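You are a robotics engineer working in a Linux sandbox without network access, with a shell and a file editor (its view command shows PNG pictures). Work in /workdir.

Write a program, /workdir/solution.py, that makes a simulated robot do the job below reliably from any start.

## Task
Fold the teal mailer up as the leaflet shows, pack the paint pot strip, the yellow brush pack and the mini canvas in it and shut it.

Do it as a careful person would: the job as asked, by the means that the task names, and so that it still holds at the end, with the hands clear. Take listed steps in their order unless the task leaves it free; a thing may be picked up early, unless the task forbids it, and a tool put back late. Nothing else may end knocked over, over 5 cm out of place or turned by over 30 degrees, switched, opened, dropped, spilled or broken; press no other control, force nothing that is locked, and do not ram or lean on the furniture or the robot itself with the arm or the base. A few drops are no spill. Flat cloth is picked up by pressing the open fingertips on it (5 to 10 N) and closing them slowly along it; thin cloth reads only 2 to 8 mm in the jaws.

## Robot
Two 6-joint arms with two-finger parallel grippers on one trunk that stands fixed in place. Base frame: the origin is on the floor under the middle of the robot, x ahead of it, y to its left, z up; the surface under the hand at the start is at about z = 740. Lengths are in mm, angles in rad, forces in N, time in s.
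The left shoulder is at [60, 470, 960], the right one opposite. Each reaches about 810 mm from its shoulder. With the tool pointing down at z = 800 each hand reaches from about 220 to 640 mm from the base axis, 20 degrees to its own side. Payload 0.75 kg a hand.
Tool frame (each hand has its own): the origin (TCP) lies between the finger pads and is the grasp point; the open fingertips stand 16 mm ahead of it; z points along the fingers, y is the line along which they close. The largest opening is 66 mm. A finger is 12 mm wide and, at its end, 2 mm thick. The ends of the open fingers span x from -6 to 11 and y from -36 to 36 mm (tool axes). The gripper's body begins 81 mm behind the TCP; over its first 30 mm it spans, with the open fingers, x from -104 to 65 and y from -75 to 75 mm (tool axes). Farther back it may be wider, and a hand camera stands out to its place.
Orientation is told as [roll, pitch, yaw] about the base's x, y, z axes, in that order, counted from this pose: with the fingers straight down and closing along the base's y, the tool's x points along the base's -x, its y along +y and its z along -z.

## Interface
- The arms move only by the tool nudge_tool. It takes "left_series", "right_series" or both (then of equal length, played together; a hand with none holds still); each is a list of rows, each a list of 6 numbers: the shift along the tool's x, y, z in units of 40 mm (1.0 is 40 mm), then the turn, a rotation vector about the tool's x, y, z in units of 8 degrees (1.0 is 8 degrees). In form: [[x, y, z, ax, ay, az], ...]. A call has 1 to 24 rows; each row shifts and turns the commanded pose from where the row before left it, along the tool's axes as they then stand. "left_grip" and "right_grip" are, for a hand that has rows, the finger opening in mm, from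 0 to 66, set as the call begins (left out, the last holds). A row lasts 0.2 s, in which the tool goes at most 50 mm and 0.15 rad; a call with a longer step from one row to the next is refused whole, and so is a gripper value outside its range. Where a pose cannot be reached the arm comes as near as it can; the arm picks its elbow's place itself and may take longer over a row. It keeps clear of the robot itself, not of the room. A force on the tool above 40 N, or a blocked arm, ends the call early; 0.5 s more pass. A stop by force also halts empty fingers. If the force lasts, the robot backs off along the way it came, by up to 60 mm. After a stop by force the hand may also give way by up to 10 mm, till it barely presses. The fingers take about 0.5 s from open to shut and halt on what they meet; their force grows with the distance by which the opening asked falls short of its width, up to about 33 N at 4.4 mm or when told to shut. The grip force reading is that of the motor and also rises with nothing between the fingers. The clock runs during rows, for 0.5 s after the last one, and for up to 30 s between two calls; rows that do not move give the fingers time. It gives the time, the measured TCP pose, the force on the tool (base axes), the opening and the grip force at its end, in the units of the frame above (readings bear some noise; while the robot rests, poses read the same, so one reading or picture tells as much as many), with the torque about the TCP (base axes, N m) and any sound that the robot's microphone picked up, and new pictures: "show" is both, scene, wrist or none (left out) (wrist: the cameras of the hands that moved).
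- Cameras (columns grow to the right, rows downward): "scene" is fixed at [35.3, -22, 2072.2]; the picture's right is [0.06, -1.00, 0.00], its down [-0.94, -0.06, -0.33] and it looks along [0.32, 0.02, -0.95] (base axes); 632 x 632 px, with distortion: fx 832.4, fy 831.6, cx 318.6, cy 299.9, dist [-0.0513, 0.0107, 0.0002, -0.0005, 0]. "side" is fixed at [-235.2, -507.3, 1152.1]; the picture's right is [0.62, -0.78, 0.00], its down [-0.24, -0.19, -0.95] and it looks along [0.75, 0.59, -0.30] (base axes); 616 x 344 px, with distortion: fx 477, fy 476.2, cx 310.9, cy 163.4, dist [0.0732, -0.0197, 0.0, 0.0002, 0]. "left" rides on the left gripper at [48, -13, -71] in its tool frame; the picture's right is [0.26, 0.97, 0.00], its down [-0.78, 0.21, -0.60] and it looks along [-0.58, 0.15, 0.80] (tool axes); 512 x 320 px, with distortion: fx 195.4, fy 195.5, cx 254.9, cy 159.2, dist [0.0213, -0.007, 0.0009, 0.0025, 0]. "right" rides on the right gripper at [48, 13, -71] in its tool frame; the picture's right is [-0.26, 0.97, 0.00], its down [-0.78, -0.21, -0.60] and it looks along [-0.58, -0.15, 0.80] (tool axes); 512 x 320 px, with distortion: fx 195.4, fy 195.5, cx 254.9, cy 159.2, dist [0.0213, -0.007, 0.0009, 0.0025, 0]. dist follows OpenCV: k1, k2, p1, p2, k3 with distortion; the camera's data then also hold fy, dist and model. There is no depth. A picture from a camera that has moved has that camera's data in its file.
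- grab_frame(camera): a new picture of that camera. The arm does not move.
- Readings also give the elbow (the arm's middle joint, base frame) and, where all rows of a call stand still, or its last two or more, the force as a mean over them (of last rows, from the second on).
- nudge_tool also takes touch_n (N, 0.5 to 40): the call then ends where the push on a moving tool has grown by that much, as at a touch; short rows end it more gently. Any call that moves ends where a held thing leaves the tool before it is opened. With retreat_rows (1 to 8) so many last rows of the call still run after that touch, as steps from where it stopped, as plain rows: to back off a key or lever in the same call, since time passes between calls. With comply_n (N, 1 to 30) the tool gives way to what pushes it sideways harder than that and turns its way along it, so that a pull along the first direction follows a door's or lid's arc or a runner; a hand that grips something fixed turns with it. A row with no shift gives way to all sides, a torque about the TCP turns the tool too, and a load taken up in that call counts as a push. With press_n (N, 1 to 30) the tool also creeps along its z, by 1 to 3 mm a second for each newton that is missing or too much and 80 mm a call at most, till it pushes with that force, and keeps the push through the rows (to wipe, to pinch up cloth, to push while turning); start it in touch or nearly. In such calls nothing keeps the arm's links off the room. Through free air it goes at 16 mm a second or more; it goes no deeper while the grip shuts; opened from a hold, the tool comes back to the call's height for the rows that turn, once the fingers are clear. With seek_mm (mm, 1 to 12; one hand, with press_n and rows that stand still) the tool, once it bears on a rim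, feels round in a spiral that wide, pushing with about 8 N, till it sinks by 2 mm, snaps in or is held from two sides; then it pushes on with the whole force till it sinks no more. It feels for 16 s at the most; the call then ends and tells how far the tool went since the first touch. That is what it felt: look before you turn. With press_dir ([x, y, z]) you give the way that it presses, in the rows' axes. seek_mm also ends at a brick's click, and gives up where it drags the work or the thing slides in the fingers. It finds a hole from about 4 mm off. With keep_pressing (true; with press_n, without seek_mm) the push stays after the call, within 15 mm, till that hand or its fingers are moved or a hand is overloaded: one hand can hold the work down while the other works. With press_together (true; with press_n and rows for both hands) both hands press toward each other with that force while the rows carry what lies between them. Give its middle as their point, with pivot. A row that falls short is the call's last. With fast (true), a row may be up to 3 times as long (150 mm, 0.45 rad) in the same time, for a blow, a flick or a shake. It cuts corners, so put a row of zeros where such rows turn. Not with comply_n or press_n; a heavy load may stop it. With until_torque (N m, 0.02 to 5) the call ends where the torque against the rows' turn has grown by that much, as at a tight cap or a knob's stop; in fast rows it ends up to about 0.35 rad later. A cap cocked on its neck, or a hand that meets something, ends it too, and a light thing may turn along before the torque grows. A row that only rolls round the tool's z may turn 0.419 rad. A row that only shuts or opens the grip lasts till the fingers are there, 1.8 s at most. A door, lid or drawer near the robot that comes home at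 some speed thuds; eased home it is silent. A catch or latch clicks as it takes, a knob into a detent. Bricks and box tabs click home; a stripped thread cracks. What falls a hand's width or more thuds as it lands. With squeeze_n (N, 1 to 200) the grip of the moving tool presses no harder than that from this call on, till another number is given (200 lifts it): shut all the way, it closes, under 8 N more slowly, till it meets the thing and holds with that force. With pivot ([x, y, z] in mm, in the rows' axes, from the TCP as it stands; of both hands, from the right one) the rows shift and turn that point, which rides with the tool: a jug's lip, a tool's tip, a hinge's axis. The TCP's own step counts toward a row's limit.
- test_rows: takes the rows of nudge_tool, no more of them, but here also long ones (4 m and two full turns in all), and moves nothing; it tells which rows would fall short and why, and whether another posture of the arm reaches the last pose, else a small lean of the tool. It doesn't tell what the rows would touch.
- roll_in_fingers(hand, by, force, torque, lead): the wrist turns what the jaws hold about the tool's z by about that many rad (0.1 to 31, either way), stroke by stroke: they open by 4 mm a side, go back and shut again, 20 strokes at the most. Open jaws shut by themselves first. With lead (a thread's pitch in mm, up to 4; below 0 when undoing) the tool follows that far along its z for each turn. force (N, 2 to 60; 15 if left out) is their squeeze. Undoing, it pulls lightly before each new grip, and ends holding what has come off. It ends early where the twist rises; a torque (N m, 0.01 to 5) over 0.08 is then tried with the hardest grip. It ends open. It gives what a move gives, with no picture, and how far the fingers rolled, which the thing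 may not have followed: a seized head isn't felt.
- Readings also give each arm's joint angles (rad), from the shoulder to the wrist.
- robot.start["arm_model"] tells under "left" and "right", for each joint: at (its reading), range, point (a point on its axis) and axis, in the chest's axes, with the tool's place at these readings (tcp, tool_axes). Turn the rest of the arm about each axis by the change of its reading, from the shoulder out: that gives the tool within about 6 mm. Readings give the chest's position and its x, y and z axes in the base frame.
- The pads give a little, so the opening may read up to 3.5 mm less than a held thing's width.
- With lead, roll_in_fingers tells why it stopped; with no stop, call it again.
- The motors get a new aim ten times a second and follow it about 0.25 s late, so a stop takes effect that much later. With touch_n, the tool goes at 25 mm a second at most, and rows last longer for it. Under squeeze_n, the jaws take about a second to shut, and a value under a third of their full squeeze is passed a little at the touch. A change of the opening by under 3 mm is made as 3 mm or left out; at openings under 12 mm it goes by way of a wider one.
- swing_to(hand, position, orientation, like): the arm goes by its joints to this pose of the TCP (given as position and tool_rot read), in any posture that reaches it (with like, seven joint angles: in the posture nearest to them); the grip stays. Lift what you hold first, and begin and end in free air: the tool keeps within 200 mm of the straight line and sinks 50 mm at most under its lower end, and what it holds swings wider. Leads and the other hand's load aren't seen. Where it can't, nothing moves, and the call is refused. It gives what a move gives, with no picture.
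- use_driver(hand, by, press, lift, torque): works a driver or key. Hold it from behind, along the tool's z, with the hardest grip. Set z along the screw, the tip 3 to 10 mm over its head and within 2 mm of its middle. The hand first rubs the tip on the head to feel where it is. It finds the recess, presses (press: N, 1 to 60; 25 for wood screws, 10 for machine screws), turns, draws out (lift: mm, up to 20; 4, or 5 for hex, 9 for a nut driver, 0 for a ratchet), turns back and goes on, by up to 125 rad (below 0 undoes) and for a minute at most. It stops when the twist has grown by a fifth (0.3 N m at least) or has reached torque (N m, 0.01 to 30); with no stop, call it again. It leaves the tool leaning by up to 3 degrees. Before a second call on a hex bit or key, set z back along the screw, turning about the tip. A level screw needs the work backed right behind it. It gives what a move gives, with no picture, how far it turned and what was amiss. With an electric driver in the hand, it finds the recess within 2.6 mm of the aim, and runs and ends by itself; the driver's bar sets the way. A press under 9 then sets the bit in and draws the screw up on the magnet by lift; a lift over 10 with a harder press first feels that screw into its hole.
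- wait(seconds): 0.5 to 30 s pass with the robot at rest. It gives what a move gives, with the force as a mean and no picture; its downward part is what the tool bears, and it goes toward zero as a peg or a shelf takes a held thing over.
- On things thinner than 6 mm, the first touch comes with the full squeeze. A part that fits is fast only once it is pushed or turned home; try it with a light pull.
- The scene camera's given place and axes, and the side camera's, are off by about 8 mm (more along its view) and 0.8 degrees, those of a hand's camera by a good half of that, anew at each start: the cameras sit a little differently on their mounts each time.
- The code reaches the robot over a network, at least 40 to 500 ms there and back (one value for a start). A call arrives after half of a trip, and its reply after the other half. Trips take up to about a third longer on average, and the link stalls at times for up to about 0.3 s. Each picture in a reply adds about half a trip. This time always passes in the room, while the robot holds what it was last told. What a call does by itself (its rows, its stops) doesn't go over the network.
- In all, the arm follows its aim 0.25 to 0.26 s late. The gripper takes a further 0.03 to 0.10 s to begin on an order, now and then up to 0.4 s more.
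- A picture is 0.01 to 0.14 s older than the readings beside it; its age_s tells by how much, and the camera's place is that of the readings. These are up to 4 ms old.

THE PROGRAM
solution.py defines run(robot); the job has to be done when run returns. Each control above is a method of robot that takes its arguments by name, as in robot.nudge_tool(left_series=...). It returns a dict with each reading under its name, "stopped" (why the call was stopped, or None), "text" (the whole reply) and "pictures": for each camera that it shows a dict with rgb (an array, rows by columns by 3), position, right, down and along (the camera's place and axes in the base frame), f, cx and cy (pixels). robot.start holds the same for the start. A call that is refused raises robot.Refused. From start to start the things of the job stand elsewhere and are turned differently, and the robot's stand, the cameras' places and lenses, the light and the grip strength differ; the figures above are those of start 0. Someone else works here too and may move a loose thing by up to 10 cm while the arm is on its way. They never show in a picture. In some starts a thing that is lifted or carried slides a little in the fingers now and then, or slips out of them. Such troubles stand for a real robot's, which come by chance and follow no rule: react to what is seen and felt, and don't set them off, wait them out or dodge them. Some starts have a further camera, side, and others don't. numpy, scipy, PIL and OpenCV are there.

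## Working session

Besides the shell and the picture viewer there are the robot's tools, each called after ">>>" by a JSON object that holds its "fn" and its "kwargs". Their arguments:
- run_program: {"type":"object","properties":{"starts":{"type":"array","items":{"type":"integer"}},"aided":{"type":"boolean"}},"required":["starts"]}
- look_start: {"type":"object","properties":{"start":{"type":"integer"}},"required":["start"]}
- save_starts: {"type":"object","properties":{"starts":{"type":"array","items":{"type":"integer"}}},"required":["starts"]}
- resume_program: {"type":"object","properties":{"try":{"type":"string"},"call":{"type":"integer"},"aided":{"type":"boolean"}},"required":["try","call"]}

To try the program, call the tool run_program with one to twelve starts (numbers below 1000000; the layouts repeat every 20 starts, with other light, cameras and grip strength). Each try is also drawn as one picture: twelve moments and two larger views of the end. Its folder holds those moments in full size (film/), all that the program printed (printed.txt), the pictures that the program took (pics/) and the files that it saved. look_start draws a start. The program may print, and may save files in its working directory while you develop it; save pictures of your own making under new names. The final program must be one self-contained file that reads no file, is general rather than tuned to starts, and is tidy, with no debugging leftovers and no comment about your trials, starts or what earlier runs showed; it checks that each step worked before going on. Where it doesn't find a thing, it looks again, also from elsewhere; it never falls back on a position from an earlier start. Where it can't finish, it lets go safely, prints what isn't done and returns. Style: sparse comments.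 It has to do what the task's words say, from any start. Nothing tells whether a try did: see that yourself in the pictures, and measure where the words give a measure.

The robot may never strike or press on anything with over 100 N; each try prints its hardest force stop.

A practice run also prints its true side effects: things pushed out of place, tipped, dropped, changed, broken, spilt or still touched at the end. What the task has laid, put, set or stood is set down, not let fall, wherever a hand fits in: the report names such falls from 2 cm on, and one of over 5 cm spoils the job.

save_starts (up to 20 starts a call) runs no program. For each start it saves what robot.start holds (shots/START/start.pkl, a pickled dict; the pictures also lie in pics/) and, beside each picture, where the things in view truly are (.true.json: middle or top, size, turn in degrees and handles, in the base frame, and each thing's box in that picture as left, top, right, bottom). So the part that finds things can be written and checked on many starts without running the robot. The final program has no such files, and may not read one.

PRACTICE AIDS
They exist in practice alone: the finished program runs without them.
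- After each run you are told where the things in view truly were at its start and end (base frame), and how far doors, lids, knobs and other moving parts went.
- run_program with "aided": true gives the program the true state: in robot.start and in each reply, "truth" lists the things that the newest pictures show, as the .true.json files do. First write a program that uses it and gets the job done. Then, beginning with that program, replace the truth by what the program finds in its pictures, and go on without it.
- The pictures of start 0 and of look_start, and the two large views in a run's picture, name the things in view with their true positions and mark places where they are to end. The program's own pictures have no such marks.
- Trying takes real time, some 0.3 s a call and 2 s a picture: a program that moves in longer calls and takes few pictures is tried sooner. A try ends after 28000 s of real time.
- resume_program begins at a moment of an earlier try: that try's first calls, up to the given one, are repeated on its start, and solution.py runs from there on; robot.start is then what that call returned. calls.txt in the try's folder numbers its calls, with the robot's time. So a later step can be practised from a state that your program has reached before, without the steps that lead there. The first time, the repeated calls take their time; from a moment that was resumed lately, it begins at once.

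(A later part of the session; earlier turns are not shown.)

View /workdir/tmp/v.png

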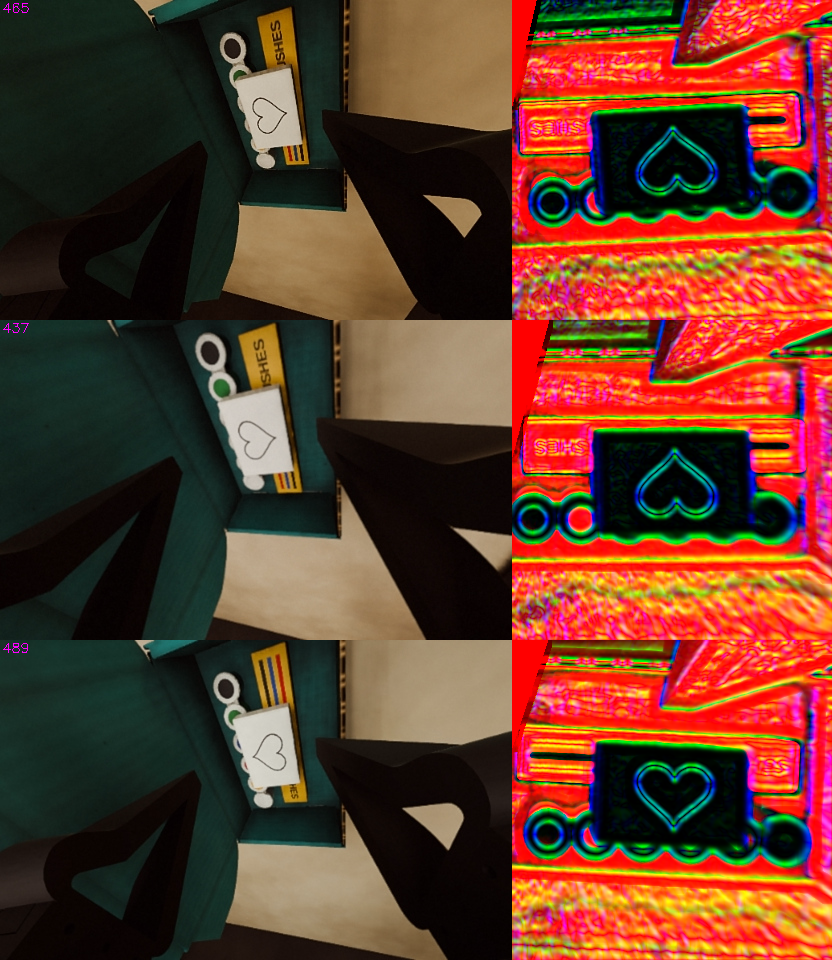

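```bash
cd /workdir; ls; wc -l src/*; cat dev/mk; cat src/a_core.py
```

```text
dev
old
pics
runs
shots
solution.py
src
start0
tmp
  333 src/a_core.py
  231 src/b_0vision.py
  102 src/b_1mailer.py
   90 src/b_2items.py
  168 src/c_job.py
  129 src/d_hands.py
  142 src/dbg.py
  254 src/e_fold.py
  167 src/f_pack.py
  115 src/g_lid.py
   72 src/h_job.py
 1803 total
#!/bin/bash
# dev/mk [experiment.py|-] [state file] ['extra code']
cd /workdir; cat src/[a-h]_*.py src/dbg.py > solution.py
[ -n "$1" ] && [ "$1" != - ] && cat dev/$1.py >> solution.py
[ -n "$2" ] && [ "$2" != - ] && cat $2 >> solution.py
[ -n "$3" ] && echo "$3" >> solution.py
python3 -c "import ast;ast.parse(open('/workdir/solution.py').read())"
import itertools
import re
from functools import partial

import cv2
import numpy as np
from scipy.optimize import least_squares
from scipy.spatial.transform import Rotation

TABLE = 740.0
UP = np.array([0.0, 0.0, 1.0])
LEVEL = np.array([1.0, 1.0, 0.0])
DOWN = np.diag([-1.0, 1.0, -1.0])
TIP = np.array([2.5, 0.0, 16.0])
HAND_CORNERS = np.array([(x, y, -81) for x in (-30, 30) for y in (-75, 75)] + [(65, 0, -76), (-104, 0, -100)])
STAND_EDGE, STAND_TOP = 190.0, 857.0
UPPER, CRANK, FORE, HAND = 300.0, 59.55, 300.0, 199.7
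Q_MIN = np.array([-3.0, -1.78, 0.3, -3.0, -1.8, -3.0])
Q_MAX = np.array([3.0, 1.2, 3.05, 3.0, 2.15, 3.0])
STIFFNESS = np.array([120.0, 265.0, 230.0, 100.0, 120.0, 40.0]) * 1000
SAG, SAG_AT_REST = np.array([0, -0.16, -0.15, -0.67, -0.43, 0]), np.array([0, -0.12, -0.28, 0, 0.08, 0])
FRICTION, FRICTION_PER_LOAD = np.array([0.25, 0.23, 0.4, 0.07, 0.04, 0.25]), np.array([0, 0.08, 0, 0.27, 0.3, 0])
UPRIGHT = np.array([0.7, 0.4, 1.6, 0, 0.9, 0])
CAL_SIGMA = np.r_[np.radians([2, 1.5, 1.5, 3, 3, 3]), [9.0] * 3, [7.0] * 3, np.radians([0.7] * 3)]


class Failed(Exception):
    pass


def vec(*a):
    return np.array(a, float)


def norm(v):
    return float(np.linalg.norm(v))


def unit(v):
    return np.asarray(v, float) / (norm(v) + 1e-12)


def cos_sin(deg):
    return np.cos(np.radians(deg)), np.sin(np.radians(deg))


def expm(w):
    return cv2.Rodrigues(np.asarray(w, float))[0]


def logm(R):
    return Rotation.from_matrix(R).as_rotvec()


def turn(axis, rad):
    c, s = np.cos(rad), np.sin(rad)
    if axis == 0:
        return np.array([[1, 0, 0], [0, c, -s], [0, s, c]])
    if axis == 1:
        return np.array([[c, 0, s], [0, 1, 0], [-s, 0, c]])
    return np.array([[c, -s, 0], [s, c, 0], [0, 0, 1]])


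def rx(deg):
    return turn(0, np.radians(deg))


def ry(deg):
    return turn(1, np.radians(deg))


def rz(deg):
    return turn(2, np.radians(deg))


def chain(side, q):
    """TCP, tool axes, and a point and direction of each joint axis."""
    shoulder = vec(60, 470 * side, 960)
    A = turn(2, -side * q[0])
    B = A @ turn(1, q[1])
    C = B @ turn(1, q[2])
    D = C @ turn(2, -side * q[3])
    E = D @ turn(1, q[4])
    R = E @ turn(2, -side * q[5])
    elbow = shoulder + B @ vec(CRANK, 0, UPPER)
    wrist = elbow + C[:, 2] * FORE
    points = np.array([shoulder, shoulder, elbow, wrist, wrist, wrist])
    axes = np.array([-side * A[:, 2], A[:, 1], B[:, 1], -side * C[:, 2], D[:, 1], -side * E[:, 2]])
    return wrist + R[:, 2] * HAND, R, points, axes


def gravity_load(R, points, axes):
    """Torque of the links' weight about each joint, N m."""
    hand = 64 * R[:, 2]
    fore = hand + 1.03 * (points[3] - points[2])
    upper = fore + 1.66 * (points[2] - points[1])
    return np.sum(np.cross([upper, upper, fore, hand, hand, hand], [0, 0, -0.00981]) * axes, 1)


def inverse(side, p, R, near):
    """Joint angles for a TCP pose, or None beyond reach."""
    w = p - R[:, 2] * HAND - vec(60, 470 * side, 960)
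    upper, crank = np.hypot(UPPER, CRANK), np.arctan2(CRANK, UPPER)
    c = (w @ w - upper ** 2 - FORE ** 2) / (2 * upper * FORE)
    if abs(c) > 1:
        return None
    bend = np.arccos(c)
    q0 = -side * np.arctan2(w[1], w[0])
    q1 = np.arctan2(np.hypot(w[0], w[1]), w[2]) - np.arctan2(FORE * np.sin(bend), upper + FORE * c) - crank
    N = (turn(2, -side * q0) @ turn(1, q1 + bend + crank)).T @ R
    f = 1 if near[4] > 0 else -1
    q = vec(q0, q1, bend + crank, -side * np.arctan2(f * N[1, 2], f * N[0, 2]),
            f * np.arccos(np.clip(N[2, 2], -1, 1)), -side * np.arctan2(f * N[2, 1], -f * N[2, 0]))
    q[[3, 5]] = near[[3, 5]] + (q[[3, 5]] - near[[3, 5]] + np.pi) % (2 * np.pi) - np.pi
    return q


class Pose:
    """Place of the fingertips' middle, tool axes, and the force that the tips are to exert."""

    def __init__(self, p, R, force=(0, 0, 0)):
        self.p, self.R, self.force = vec(*p), R, vec(*force)

    def shifted(self, d):
        return Pose(self.p + d, self.R, self.force)

    def backed(self, distance):
        return self.shifted(-distance * self.R[:, 2])

    def pushing(self, force=(0, 0, 0)):
        return Pose(self.p, self.R, force)

    def toward(self, other, t):
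        return Pose(self.p + (other.p - self.p) * t, self.R @ expm(logm(self.R.T @ other.R) * t),
                    self.force + (other.force - self.force) * t)


class Arm:
    """One arm, with its calibration (joint zeros, shoulder shift, camera mount) and its friction."""

    def __init__(self, name, start):
        self.name, self.side = name, 1 if name == 'left' else -1
        self.cal = np.zeros(15)
        self.lag = np.zeros((2, 6))
        self.read(start)
        p, R = chain(self.side, self.q)[:2]
        picture = start['pictures'][name]
        self.mount = R.T @ (picture['position'] - p), R.T @ camera_axes(picture)
        self.restart(self.q)

    def read(self, reply):
        self.joints = np.array(reply[self.name + '_joint angles'])
        R = Rotation.from_euler('xyz', reply[self.name + '_tool_rot']).as_matrix() @ DOWN
        coarse = np.delete(self.joints, 2)
        q = inverse(self.side, vec(*reply[self.name + '_position']), R, coarse)
        self.q = q if q is not None and np.abs(q - coarse).max() < 0.01 else coarse
        self.width = reply[self.name + '_width']
        self.felt = vec(*reply.get(self.name + '_mean force', reply[self.name + '_contact_force']))

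    def restart(self, command):
        self.command, self.aim, self.way, self.lost = command, self.q, np.zeros(6), True
        self.goal = self.pose()

    def pose(self, q=None, cal=None):
        cal = self.cal if cal is None else cal
        p, R = chain(self.side, (self.q if q is None else q) + cal[:6])[:2]
        return Pose(p + cal[6:9] + R @ TIP, R)

    def solve(self, pose, near=None):
        near = self.q if near is None else near
        q = inverse(self.side, pose.p - pose.R @ TIP - self.cal[6:9], pose.R, near + self.cal[:6])
        if q is None or np.any(q - self.cal[:6] < Q_MIN) or np.any(q - self.cal[:6] > Q_MAX):
            return None
        return q - self.cal[:6]

    def reaches(self, pose):
        """Whether a pose lies well within the joints' ranges, with the hand clear of the robot's stand."""
        q = self.solve(pose, UPRIGHT)
        if q is None or q[2] < 0.68 or abs(q[5]) > 2.85:
            return False
        p, R = chain(self.side, q)[:2]
        return all(x > STAND_EDGE or z > STAND_TOP for x, _, z in p + HAND_CORNERS @ R.T)

    def route(self, *poses):
        """Straight legs for the tips, on which the hand turns as the joints would have it."""
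        path, last = [], self.goal
        for pose in poses:
            a, b = self.solve(last, UPRIGHT), self.solve(pose, UPRIGHT)
            if a is None or b is None:
                raise Failed('a pose is out of the %s arm\'s reach' % self.name)
            n = int(np.abs(b - a)[3:].max() / 0.3) + 1
            path += [Pose(last.p + (pose.p - last.p) * k / n, self.pose(a + (b - a) * k / n).R)
                     for k in range(1, n)] + [pose]
            last = pose
        return path

    def balls(self):
        """Middles and radii of balls that cover the arm."""
        tool, joints = self.pose(), chain(self.side, self.q + self.cal[:6])[2] + self.cal[6:9]
        hand = [((-80, 0, -140), 45), ((52, 0, -95), 20), ((0, 0, -130), 45), ((0, 0, -175), 45)]
        for s in (1, -1):
            hand += [((0, s * 55, -102), 32)]
            hand += [((0, s * (self.width / 2 + d * 0.15), -d), 5 + d * 0.3) for d in (2, 10, 20, 35, 52, 75)]
        return [(tool.p + tool.R @ p, r) for p, r in hand] + \
            [(p, 55) for k in (1, 2) for p in np.linspace(joints[k], joints[k + 1], 8)]

    def camera_pose(self, q, cal=None):
        cal = self.cal if cal is None else cal
        tool = self.pose(q, cal)
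        return tool.p + tool.R @ (self.mount[0] + cal[9:12] - TIP), tool.R @ expm(cal[12:]) @ self.mount[1]

    def joints_of(self, picture):
        R = camera_axes(picture) @ self.mount[1].T
        q = inverse(self.side, picture['position'] - R @ self.mount[0], R, self.q)
        return self.q if q is None else q

    def row_to(self, pose, near):
        """The row that leads to a pose, with the joints' friction and give allowed for."""
        q = self.solve(pose, near)
        if q is None:
            raise Failed('a pose is out of the %s arm\'s reach' % self.name)
        p, R, points, axes = chain(self.side, q)
        aim = q + np.cross(axes, p + R @ TIP - points) @ pose.force / STIFFNESS
        moved = np.abs(aim - self.aim) > 4e-4
        self.way = np.where(moved, np.sign(aim - self.aim), self.way)
        self.aim = np.where(moved, aim, self.aim)
        load = gravity_load(R, points, axes)
        lag = SAG * load + SAG_AT_REST + self.way * (FRICTION + FRICTION_PER_LOAD * np.abs(load))
        command = aim + np.radians(lag) + np.where(self.way > 0, self.lag[1], self.lag[0]) * np.abs(self.way)
        p0, R0 = chain(self.side, self.command)[:2]
        p1, R1 = chain(self.side, command)[:2]
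        self.command = command
        return q, np.r_[R0.T @ (p1 - p0) / 40, logm(R0.T @ R1) / np.radians(8)].tolist()

    def learn(self):
        """After a free move: what is left of the error is friction."""
        error = np.clip(self.aim - self.q, -0.006, 0.006)
        for k, way in enumerate((-1, 1)):
            self.lag[k] = np.clip(self.lag[k] + error * np.where(self.way == way, 0.35, 0.15), -0.025, 0.025)
        self.aim = np.where(error * self.way < -2e-3, self.q, self.aim)


def camera_axes(picture):
    u, _, vt = np.linalg.svd(np.array([picture['right'], picture['down'], picture['along']]).T)
    return u @ vt


class Rig:
    """Moves both arms along paths that are given in true space."""

    def __init__(self, robot):
        self.robot = robot
        self.left, self.right = Arm('left', robot.start), Arm('right', robot.start)
        self.arms = self.left, self.right
        self.heard = ''

    def call(self, name, **args):
        reply = getattr(self.robot, name)(**args)
        if 'left_position' in reply:
            for arm in self.arms:
                arm.read(reply)
        self.heard += ' '.join(line for line in reply['text'].splitlines() if line.startswith('heard'))
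        return reply

    def swing(self, arm, pose):
        """Sets the command outright, so that it is known exactly."""
        arm.goal = pose
        arm.row_to(pose, arm.q)
        p, R = chain(arm.side, arm.command)[:2]
        try:
            self.call('swing_to', hand=arm.name, position=p.tolist(), like=np.insert(arm.command, 2, 0).tolist(),
                      orientation=Rotation.from_matrix(R @ DOWN).as_euler('xyz').tolist())
            arm.lost = False
        except self.robot.Refused:
            arm.restart(arm.q)

    def move(self, paths, step=25.0, grip=None, free=False, hold=1, loosely=3, **args):
        """Plays the paths (lists of poses) together. Returns the last reply."""
        paths = {arm: [arm.goal] + (path if isinstance(path, list) else [path]) for arm, path in paths.items()}
        poses = {arm: [] for arm in paths}
        for k in range(1, max(map(len, paths.values()))):
            legs = {arm: (path[min(k - 1, len(path) - 1)], path[min(k, len(path) - 1)]) for arm, path in paths.items()}
            n = int(np.ceil(max(max(1, norm(b.p - a.p) / step, norm(b.force - a.force) / 5,
                                    norm(logm(a.R.T @ b.R)) / min(0.1, step * 0.012)) for a, b in legs.values())))
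            for arm, (a, b) in legs.items():
                poses[arm] += [a.toward(b, (i + 1) / n) for i in range(n)]
        for arm in paths:
            q = arm.q
            for pose in poses[arm]:
                q = arm.solve(pose, q)
                if q is None:
                    raise Failed('a pose is out of the %s arm\'s reach' % arm.name)
            poses[arm] += poses[arm][-1:] * hold
        for arm, opening in (grip or {}).items():
            args[arm.name + '_grip'] = float(opening)
        show = args.pop('show', None)
        first, total = 0, len(poses[arm])
        while first < total:
            rows = {}
            for arm in paths:
                q, rows[arm.name + '_series'] = arm.q, []
                for arm.goal in poses[arm][first:first + 24]:
                    q, row = arm.row_to(arm.goal, q)
                    rows[arm.name + '_series'].append(row)
            if show and first + 24 >= total:
                rows['show'] = show
            reply = self.call('nudge_tool', **rows, **args)
            for arm in paths:
                if reply['stopped'] or arm.name + ' hand out of reach' in reply['text']:
                    arm.restart(arm.q)
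                    self.swing(arm, arm.pose())
            if not reply['stopped']:
                first += 24
                continue
            row = re.search(r'row (\d+).*held thing left', reply['stopped'])
            if not (row and loosely):
                raise Failed(reply['stopped'])
            first = min(first + max(int(row.group(1)) - 1, 0), total - 1)
            loosely -= 1
        for arm in paths:
            if free is True or free is arm:
                self.swing(arm, arm.goal) if arm.lost else arm.learn()
        return reply

    def reach(self, paths, tolerance=1.6, **args):
        """A move through free air that is corrected until the tips are in place."""
        reply = self.move(paths, free=True, **args)
        for _ in range(3):
            off = {arm: arm.goal for arm in paths if norm(arm.goal.p - arm.pose().p) > tolerance}
            if not off:
                break
            reply = self.move(off, free=True)
        return reply
```

```bash
cd /workdir; cat src/d_hands.py src/e_fold.py
```

```text
def on_panel(name, angles, u, v, z=CARD / 2):
    """A point of the flat blank in its folded place, and the axes of its panel."""
    R, t = folded(angles)[name]
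    return R @ vec(u, v, z) + t, R


def touching(normal, R):
    """From the middle of the card to the middle of the shut fingertips that touch it on the side of normal."""
    return normal * (CARD / 2 + 2 * abs(normal @ R[:, 1]) + 6 * abs(normal @ R[:, 0]))


def jaw(R, way):
    """The direction in which the jaws open, on the side of way."""
    return R[:, 1] * np.sign(R[:, 1] @ way)


class Hands(Eyes):
    """Ways to hold the mailer and to move its panels. Paths give (point, tool axes, force) in the mailer's frame."""

    def other(self, arm):
        return self.right if arm is self.left else self.left

    def pause(self, seconds):
        self.call('wait', seconds=seconds)

    def press(self, arm, u, v, R, force, via=90):
        """Holds a flat panel down with the shut fingertips."""
        self.move({arm: arm.route(self.at((u, v, via), R))}, grip={arm: 0}, free=True)
        self.reach({arm: self.at((u, v, 14), R)})
        self.move({arm: self.at((u, v, 3), R, -4 * UP)}, step=4)
        self.move({arm: self.at(self.tips(arm), R, -force * UP)}, step=4)

    def unpress(self, arm, lift=80):
        light = arm.goal.pushing()
        self.move({arm: [light, light.backed(12)]}, step=5, hold=0)
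        self.move({arm: arm.goal.shifted(UP * lift)}, free=True)

    def before_wall(self, arm):
        return self.at((-100, 130 * arm.side, 105), hand(arm, -5, 15, 90))

    def clasp(self, arm, v=50, z=20, lean=20):
        """Holds the mailer down by its front wall, after drawing it back to its place if it has strayed."""
        grasp = lambda: self.at((-61.5, v * arm.side, z), hand(arm, 0, lean, 90))
        self.reach({arm: arm.route(self.before_wall(arm), grasp().backed(80 - z))}, grip={arm: 44}, tolerance=3)
        self.reach({arm: grasp()}, step=12)
        self.pinch(arm, 'the front wall')
        if self.astray(BOX_PLACE, 20, 7):
            self.place = BOX_PLACE.copy()
            self.reach({arm: grasp()}, step=10)
            self.glance()
        self.move({arm: arm.pose().pushing(-15 * UP)}, step=4)

    def unclasp(self, arm):
        light = arm.goal.pushing()
        self.move({arm: light})
        self.move({arm: light}, grip={arm: 30}, hold=2)
        self.move({arm: [light.backed(80 - self.local(light.p)[2]), self.before_wall(arm)]}, step=20, free=True)

    def pinch(self, arm, what):
        self.move({arm: arm.goal}, grip={arm: 0}, hold=4)
        if not 0.7 < arm.width < 6:
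            raise Failed('%s is not between the fingers' % what)

    def astray(self, place, mm, degrees):
        return norm(self.place[:2] - place[:2]) > mm or abs(self.place[2] - place[2]) > degrees

    def braced(self, arm, poses):
        """Paths for both hands: where the other one holds the mailer, it pushes back against these poses."""
        holder = self.other(arm)
        held = holder.goal
        if held.force[2] > -8:
            return {arm: poses}

        def toward_holder(pose):
            push, way = pose.force * LEVEL, (held.p - pose.p) * LEVEL
            if push @ way <= 0:
                return pose
            across = np.cross(UP, push)
            return pose.pushing(pose.force + across * np.clip(0.7 * (across @ way) / (push @ way), -0.4, 0.4))

        poses = [toward_holder(pose) for pose in poses]
        return {arm: poses, holder: [held.pushing(held.force * UP - 0.55 * pose.force * LEVEL) for pose in poses]}

    def sweep(self, arm, path, stops, push=0.0, most=16, step=5, gain=0.4, before=0.0):
        """Follows path(angle) from stop to stop, with a push along it that grows as the tips lag."""
        way = lambda t: unit(path(t + 0.5)[0] - path(t - 0.5)[0])
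        for first, last in zip(stops, stops[1:]):
            n, poses = max(1, int(abs(last - first) / step)), []
            for t, extra in zip(np.linspace(first, last, n + 1)[1:], np.linspace(before, push, n + 1)[1:]):
                p, R, force = path(t)
                poses.append(self.at(p, R, force + way(t) * extra))
            self.move(self.braced(arm, poses), step=30, hold=0)
            lag = (path(last)[0] - self.tips(arm)) @ way(last)
            before, push = push, np.clip(push + gain * lag, 0, most)
        return before

    def ease(self, arm, path, stops, force=(0, 0, 0), step=5):
        """Goes back with a panel that springs back."""
        self.sweep(arm, lambda t: path(t)[:2] + (vec(*force),), stops, most=0, step=step)

    def bear_down(self, arm, end, pose, top, beside=(0, 0, 0), follow=None):
        """Presses the front (end -1) or back wall over to the angle top, so that it comes to rest upright."""
        now = 140
        for k in range(9):
            t = min(top, now + 9)
            paths = self.braced(arm, [pose(t, np.clip(8 + 5 * (top - now), 0, 17 if k else 12))])
            paths.update(follow(t) if follow else {})
            self.move(paths, step=4, hold=4 if k == 0 else 10 if now < top - 6 else 3)
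            u, _, z = self.tips(arm) - beside
            u, z = end * u - 61.5, z - CARD / 2
            now = np.degrees(np.arctan2(z, u) % (2 * np.pi) + np.arcsin(min(1, 2.15 / np.hypot(u, z))))
            if now > top - 1.2:
                break
        self.move({arm: pose(top, 8)}, hold=0)
        self.pause(6)

    def let_go(self):
        """Takes all force off, opens the fingers a little and draws both hands out along them."""
        for distance in (0, 30, 70):
            for arm in self.arms:
                opening = min(66, arm.width + 14) if distance == 0 and arm.width > 0.7 else None
                for away in (arm.pose().backed(distance), arm.pose().shifted(UP * distance)):
                    try:
                        self.move({arm: away}, step=12, hold=2, grip=opening and {arm: opening}, squeeze_n=200)
                        break
                    except (Failed, self.robot.Refused):
                        continue


BLANK_PLACE, BOX_PLACE = vec(327, -3, 0), vec(414, 12, 0)
EAR_IN = 62


def wing_pinch(arm, wall, wing, out=22):
    p, M = on_panel('left lid wing', {'back wall': wall, 'left lid wing': wing}, 168, 92 + out)
    return p, M @ rz(-10) @ hand(arm, 0, 90, 180)


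def under_flap(arm, outer, top, inner, out):
    """A point under the inner wall, at a distance out from its hinge."""
    angles = wall_angles(arm.name, (outer, top, inner))
    return on_panel(arm.name + ' inner wall', angles, -10, arm.side * (169.1 + out), -0.5)[0]


class Folder(Hands):
    """Folds the blank into an open tray."""

    def slide(self, to):
        """Slides the mailer by both side flaps."""
        def footing(arm):
            for out, lean, u in itertools.product((3, 12, 21, 30, 39), (0, 12, 24), (-10, 35)):
                p, R = vec(u, 190 * arm.side, 0), hand(arm, lean + 1.5 - out / 2, out, -90)
                if all(arm.reaches(Pose(on_table(place, p), rz(place[2]) @ R)) for place in (self.place, to)):
                    return p, R
            raise Failed('the blank is out of reach')

        spot, R = {}, {}
        for arm in self.arms:
            spot[arm], R[arm] = footing(arm)
        over = lambda arm, z, force=0: self.at(spot[arm] + z * UP, R[arm], -force * UP)
        self.move({arm: arm.route(over(arm, 70)) for arm in self.arms}, grip=dict.fromkeys(self.arms, 0), free=True)
        self.reach({arm: over(arm, 13) for arm in self.arms})
        self.move({arm: over(arm, 4, 9) for arm in self.arms}, step=4)
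        tips = {arm: self.tips(arm) for arm in self.arms}
        paths = {arm: [arm.pose()] for arm in self.arms}
        n = int(max(norm((to - self.place)[:2]), 2 * abs(to[2] - self.place[2])) / 10) + 2
        for self.place in np.linspace(self.place, to, n + 1)[1:]:
            for arm, path in paths.items():
                pose = self.at(tips[arm], R[arm])
                path.append(pose.pushing(4 * unit(pose.p - path[-1].p) * LEVEL - 9 * UP))
        self.move({arm: path[1:] for arm, path in paths.items()}, step=10)
        self.move({arm: [self.at(tips[arm] + z * UP, R[arm]) for z in (0, 10)] for arm in self.arms}, step=5, hold=0)
        self.move({arm: arm.goal.shifted(70 * UP) for arm in self.arms}, free=True)

    def raise_wing(self):
        """Lifts the lid's left wing off the table by pushing a fingertip against its edge and up round the hinge."""
        left, right = self.arms
        hinge, R = vec(180, 92, CARD / 2), hand(left, 0, 10, 0)
        outward = lambda t: vec(0, *cos_sin(t))
        edge = lambda t, beyond=0: hinge + (49.5 + beyond) * outward(t) - 18 * jaw(R, outward(0))
        self.press(right, 165, -50, hand(right, -15, 25, -20), 20)
        self.move({left: left.route(self.at(edge(0, 7) + 60 * UP, R))}, grip={left: 36}, free=True)
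        self.reach({left: self.at(edge(0, 7) + 8 * UP, R)}, tolerance=2.5)
        self.move({left: self.at(edge(0, 6), R, -3 * UP)}, step=3)
        start = edge(0) * LEVEL + self.tips(left) * UP
        self.move(self.braced(left, [self.at(start + 3 * outward(0), R, -3 * UP), self.at(start, R, (0, -9, -4))]),
                  step=2, hold=4)
        self.move(self.braced(left, [self.at(start, R, (0, -9, -10))]), step=2)
        error = self.tips(left) - edge(0)
        self.expect({'left lid wing': 41})
        self.sweep(left, lambda t: (edge(t) + error, R, -outward(t) * np.interp(t, [30, 70], [9, 5.6])),
                   [0, 15, 35, 55, 78], 2, step=3, gain=0.3)
        self.move(self.braced(left, [self.at(edge(47) + error, R, -5 * outward(39)), self.at(edge(39, 2), R),
                                     self.at(edge(39, 16), R), self.at(edge(39, 24) + 10 * UP, R)]), step=6)
        self.move({left: left.goal.shifted(40 * UP)}, free=True)
        self.unpress(right)

    def take_wing(self):
        left, wall, wing = self.left, self.angles['back wall'], self.angles['left lid wing']
        grasp = lambda out: self.at(*wing_pinch(left, wall, wing, out))
        self.reach({left: left.route(grasp(110)) + [grasp(58)]}, grip={left: 26 if wall < 15 else 44})
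        self.reach({left: grasp(22)}, step=8)
        self.pinch(left, 'the lid\'s wing')

    def release_wing(self):
        left = self.left
        self.move({left: left.goal.pushing()}, grip={left: 60}, hold=3)
        self.move({left: left.goal.shifted((0, 70, 30))}, step=10)

    def fold_back_wall(self):
        """By the wing, the left hand swings lid and back wall over toward the robot, and then draws the blank on."""
        left, right = self.arms
        wall = self.angles['back wall']
        self.take_wing()
        self.press(right, -15, 20, hand(right, -20, 15, -90), 21)

        def path(t):
            p, R = wing_pinch(left, t, np.interp(t, [0, 30, 60, 90, 120, 150, 165], [41, 36, 20, 0, -20, -28, -30]))
            return p, R, -vec(cos_sin(t)[0], 0, cos_sin(t)[1]) * np.interp(t, [0, 60, 98, 120, 160], [0, 2, 13, 9, 0])

        self.expect({'back wall': 55, 'left lid wing': 4})
        push = self.sweep(left, path, [min(wall, 90)] + [t for t in (15, 30, 45, 60, 80) if t > wall + 5] + [98], 2)
        if left.width < 0.7:
            raise Failed('the lid\'s wing has slipped from the fingers')
        self.unpress(right, 10)
        self.move({right: [right.goal.shifted((-40, -80, 40)), self.at((-80, -240, 170), hand(right, -10, 15, -90))]},
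                  free=True)
        self.sweep(left, path, [98, 115, 130, 146], push, before=push)
        self.expect({'back wall': 90, 'left back ear': -42, 'right back ear': -42})
        R = hand(right, 5, 15, -20)
        on_wall = lambda t, force=0: self.at(on_panel('back wall', {'back wall': t}, 109.5, -20, -0.8)[0], R, -force * UP)
        self.move({right: right.route(self.at((0, -180, 170), R))}, free=True)
        self.reach({right: right.route(on_wall(132).shifted(50 * UP)) + [on_wall(132)]}, tolerance=2.5)
        self.bear_down(right, 1, on_wall, 162, follow=lambda t: {left: self.at(*path(t)[:2])})
        self.move({right: [on_wall(140), on_wall(140).shifted(40 * UP), self.at((0, -180, 150), R),
                           self.at((-60, -240, 150), R)]}, step=15)
        self.ease(left, path, [162, 120, 86], -4 * UP)
        self.place = BOX_PLACE.copy()
        self.reach({left: self.at(*path(86)[:2])}, step=10)
        self.release_wing()

    def crease_front_wall(self):
        """The right hand keeps the front wall flat on the table while the left one tips the rest up by the wing."""
        left, right = self.arms
        self.take_wing()
        hinge, held = vec(-61.5, 0, CARD / 2), left.goal
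        self.press(right, -75, -25, hand(right, -25, 20, -90), 21, via=70)
        p, R = self.local(held.p) - hinge, rz(-self.place[2]) @ held.R
        path = lambda t: (hinge + ry(-t) @ p, ry(-t) @ R, np.zeros(3))
        self.expect({'front wall': 27})
        self.sweep(left, path, [0, 12, 30, 52], 2, most=5, step=4)
        self.pause(4)
        self.ease(left, path, [52, 26])
        self.unpress(right, 40)
        self.ease(left, path, [26, 0])
        self.release_wing()

    def fold_front_wall(self):
        """The left hand pushes the front wall over in the crook of its open jaws."""
        left, right = self.arms
        self.move({left: left.route(self.at((-100, 60, 130), hand(left, -5, 5, -90))),
                   right: right.route(self.at((-10, -170, 100), hand(right, 0, 25, 0)))}, grip={left: 36}, free=True)
        self.press(right, 20, -128, hand(right, 0, 29, 0), 19, via=50)
        begin = np.clip(self.angles['front wall'] - 5, 15, 70)

        def axes(t):
            R = hand(left, np.interp(t, [95, 140], [-13, -28]), 20, -90)
            return R, 18 * jaw(R, vec(1, 0, 0))

        def path(t):
            (c, s), (R, beside) = cos_sin(t), axes(t)
            along = vec(-c, 0, s)
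            p = vec(-61.5, -66, CARD / 2) + beside - 2.15 * vec(s, 0, c)
            p += 58.5 * along + vec(3.4, 0, -12.6) if t < 75 else 46 * along
            return p, R, -along * np.interp(t, [28, 60, 90, 130], [8, 6, 3, 0])

        p, R, _ = path(begin)
        self.reach({left: left.route(self.at(p + vec(-12, 0, 60), R)) + [self.at(p + vec(-10, 0, 2), R)]}, step=10)
        self.move(self.braced(left, [self.at(p, R), self.at(*path(begin))]), step=4)
        self.expect({'front wall': 92, 'left front ear': -38, 'right front ear': -38})
        self.sweep(left, path, [begin] + [t for t in (40, 57, 75, 95, 115, 140) if t > begin + 4], 4)
        self.bear_down(left, -1, lambda t, force: self.at(*path(t)[:2], -force * UP), 159, axes(150)[1])
        self.ease(left, path, [159, 82])
        self.move({left: [left.goal.shifted((-10, 0, 5)), left.goal.shifted((-15, 20, 70))]}, step=10)
        self.unpress(right)

    def fold_ears(self, arm):
        self.clasp(self.other(arm))
        for end, wall in ((-1, 'front'), (1, 'back')):
            name = '%s %s ear' % (arm.name, wall)

            def path(t):
                R = hand(arm, end * np.interp(t, [20, 100], [6, -13]), np.interp(t, [40, 100], [47, 55]),
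                         np.interp(t, [-58, 0], [-76 if end < 0 else -90, -90]))
                p, M = on_panel(name, {wall + ' wall': 90, name: max(t, 0)}, end * np.interp(t, [-10, 60, 100], [71, 84, 82]),
                                arm.side * np.interp(t, [30, 80], [149, 144]))
                return p + touching(-M[:, 2], R) + vec(-end, 0.38 * arm.side, 0) * min(t, 0), R, np.zeros(3)

            if self.angles[name] < EAR_IN:
                start = self.at(*path(-58))
                self.reach({arm: arm.route(start.backed(60).shifted(30 * UP)) + [start]}, grip={arm: 0}, tolerance=3)
                self.expect({name: 82})
                self.sweep(arm, path, [-58, -10, 25, 60, 100, 130, 140], 2, most=5, step=6)
                self.pause(4)
                self.ease(arm, path, [140, 68], step=10)
                self.move({arm: arm.goal.backed(70)}, free=True)
        self.unclasp(self.other(arm))

    def fold_side_wall(self, arm):
        self.clasp(self.other(arm))
        sprung = self.angles[arm.name + ' outer wall'] > 33
        self.expect(wall_angles(arm.name, WALL_STATES[4]))
        self.raise_sprung_wall(arm) if sprung else self.roll_flap(arm)
        if self.seat_wall(arm):
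            self.expect(wall_angles(arm.name, WALL_STATES[-1]))
            self.expect({arm.name + end + ' ear': 90 for end in (' front', ' back')})
        self.unclasp(self.other(arm))

    def outer_finger(self, arm, p, opening, lean_u, lean_out, force=0):
        R = hand(arm, lean_u, lean_out, 0)
        return self.at(p + jaw(R, vec(0, arm.side, 0)) * (opening / 2 + 2), R, (0, -force * arm.side, 0))

    def roll_flap(self, arm):
        """The holder tips the mailer, the other hand scoops under the side flap and rolls it over the ears."""
        holder, s = self.other(arm), arm.side
        held = holder.goal
        scoop = lambda v, z: self.outer_finger(arm, vec(-10, v * s, z), 0, 0, 46)
        self.reach({arm: arm.route(scoop(250, 50)) + [scoop(243, 13)]}, grip={arm: 0}, tolerance=2.5)
        M, pivot = rz(self.place[2]) @ rx(6.5 * s) @ rz(-self.place[2]), on_table(self.place, vec(0, -103 * s, 0))
        self.move({holder: [held.pushing(), Pose(pivot + M @ (held.p - pivot) + 3.25 * UP, M @ held.R)]}, step=4, hold=2)
        self.move({arm: scoop(212, 14)}, step=5)
        self.move({arm: [self.outer_finger(arm, under_flap(arm, 12, 6, 6, 44), 0, -2, 44),
                         self.outer_finger(arm, under_flap(arm, 16, 7, 7, 42), 0, -3, 43)],
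                   holder: [held.pushing(), held]}, step=5)
        legs = [(0, [(30, 10, 10, 38, -6, 40), (45, 10, 10, 35, -10, 34), (62, 10, 10, 35, -15, 26),
                     (80, 12, 12, 35, -20, 18), (90, 18, 14, 35, -22, 14)]),
                (50, [(91, 40, 14, 36, -22, 6)]), (64, [(91, 62, 14, 38, -22, 0)]), (64, [(91, 84, 16, 42, -22, 0)])]
        for opening, keys in legs:
            poses = [self.outer_finger(arm, under_flap(arm, *key[:4]), opening, *key[4:], 1.5) for key in keys]
            self.move(self.braced(arm, poses), grip={arm: opening}, step=7)

    def raise_sprung_wall(self, arm):
        """The open jaws come round a half rolled wall from outside and stand it up."""
        def pose(outer, out, lean_u, lean_out, force):
            p = on_panel(arm.name + ' outer wall', {arm.name + ' outer wall': outer}, -10, arm.side * (103.2 + out), 0)[0]
            R = hand(arm, lean_u, lean_out, 0)
            return self.at(p - 33 * jaw(R, vec(0, arm.side, 0)), R, (0, -force * arm.side, 0))

        start = pose(36, 48, -8, 52, 0)
        self.reach({arm: arm.route(start.backed(70)) + [start]}, grip={arm: 66}, tolerance=2.5)
        for key in ((55, 48, -12, 42, 1), (72, 48, -18, 26, 2), (86, 50, -22, 10, 2), (90, 52, -22, 0, 2)):
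            self.move(self.braced(arm, [pose(*key)]), step=6)

    def seat_wall(self, arm):
        """Closes the jaws on the rolled wall and draws it down till its tabs click into the floor."""
        def astride(opening, z, lean=0, force=2):
            v = arm.side * (105.5 - max(opening, 10) / 2)
            return self.at((-8, v, z), hand(arm, -22, lean, 0), -force * UP)

        R, self.heard = hand(arm, -22, 0, 0), ''
        for opening, z in ((56, 46), (47, 33), (38, 23), (30, 17)):
            self.move({arm: astride(opening, z)}, grip={arm: opening}, step=6)
        self.move({arm: astride(18, 17)}, grip={arm: 0}, step=6, hold=3)
        for _ in range(3):
            self.move({arm: astride(arm.width - 3, 18, 13, -3)}, step=3, hold=2)
            self.move({arm: astride(arm.width, 18, 0, 0)}, step=3)
            if arm.width < 12:
                break
        shut = 5 < arm.width < 14
        self.move({arm: self.at(self.tips(arm), R, -22 * UP)}, grip={arm: 0}, squeeze_n=14, step=3, hold=4)
        self.move({arm: arm.pose()})
        v = self.tips(arm)[1]
        self.move({arm: arm.goal}, grip={arm: 30}, hold=3, squeeze_n=200)
        self.move({arm: [self.at((-8, v, 30), R), self.at((-28, v, 100), R)]}, step=10)
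        if shut and 'click' not in self.heard:
            R = hand(arm, -15, 10, -90)
            top = lambda z, force=0: self.at((-3, v, z), R, -force * UP)
            self.reach({arm: arm.route(self.at((-25, v, 110), R)) + [top(76)]}, grip={arm: 0})
            self.move({arm: [top(64, 6), top(63, 21)]}, step=4, hold=4)
            self.move({arm: [top(66), self.at((-25, v + 10 * arm.side, 120), R)]}, step=8)
        return shut
```

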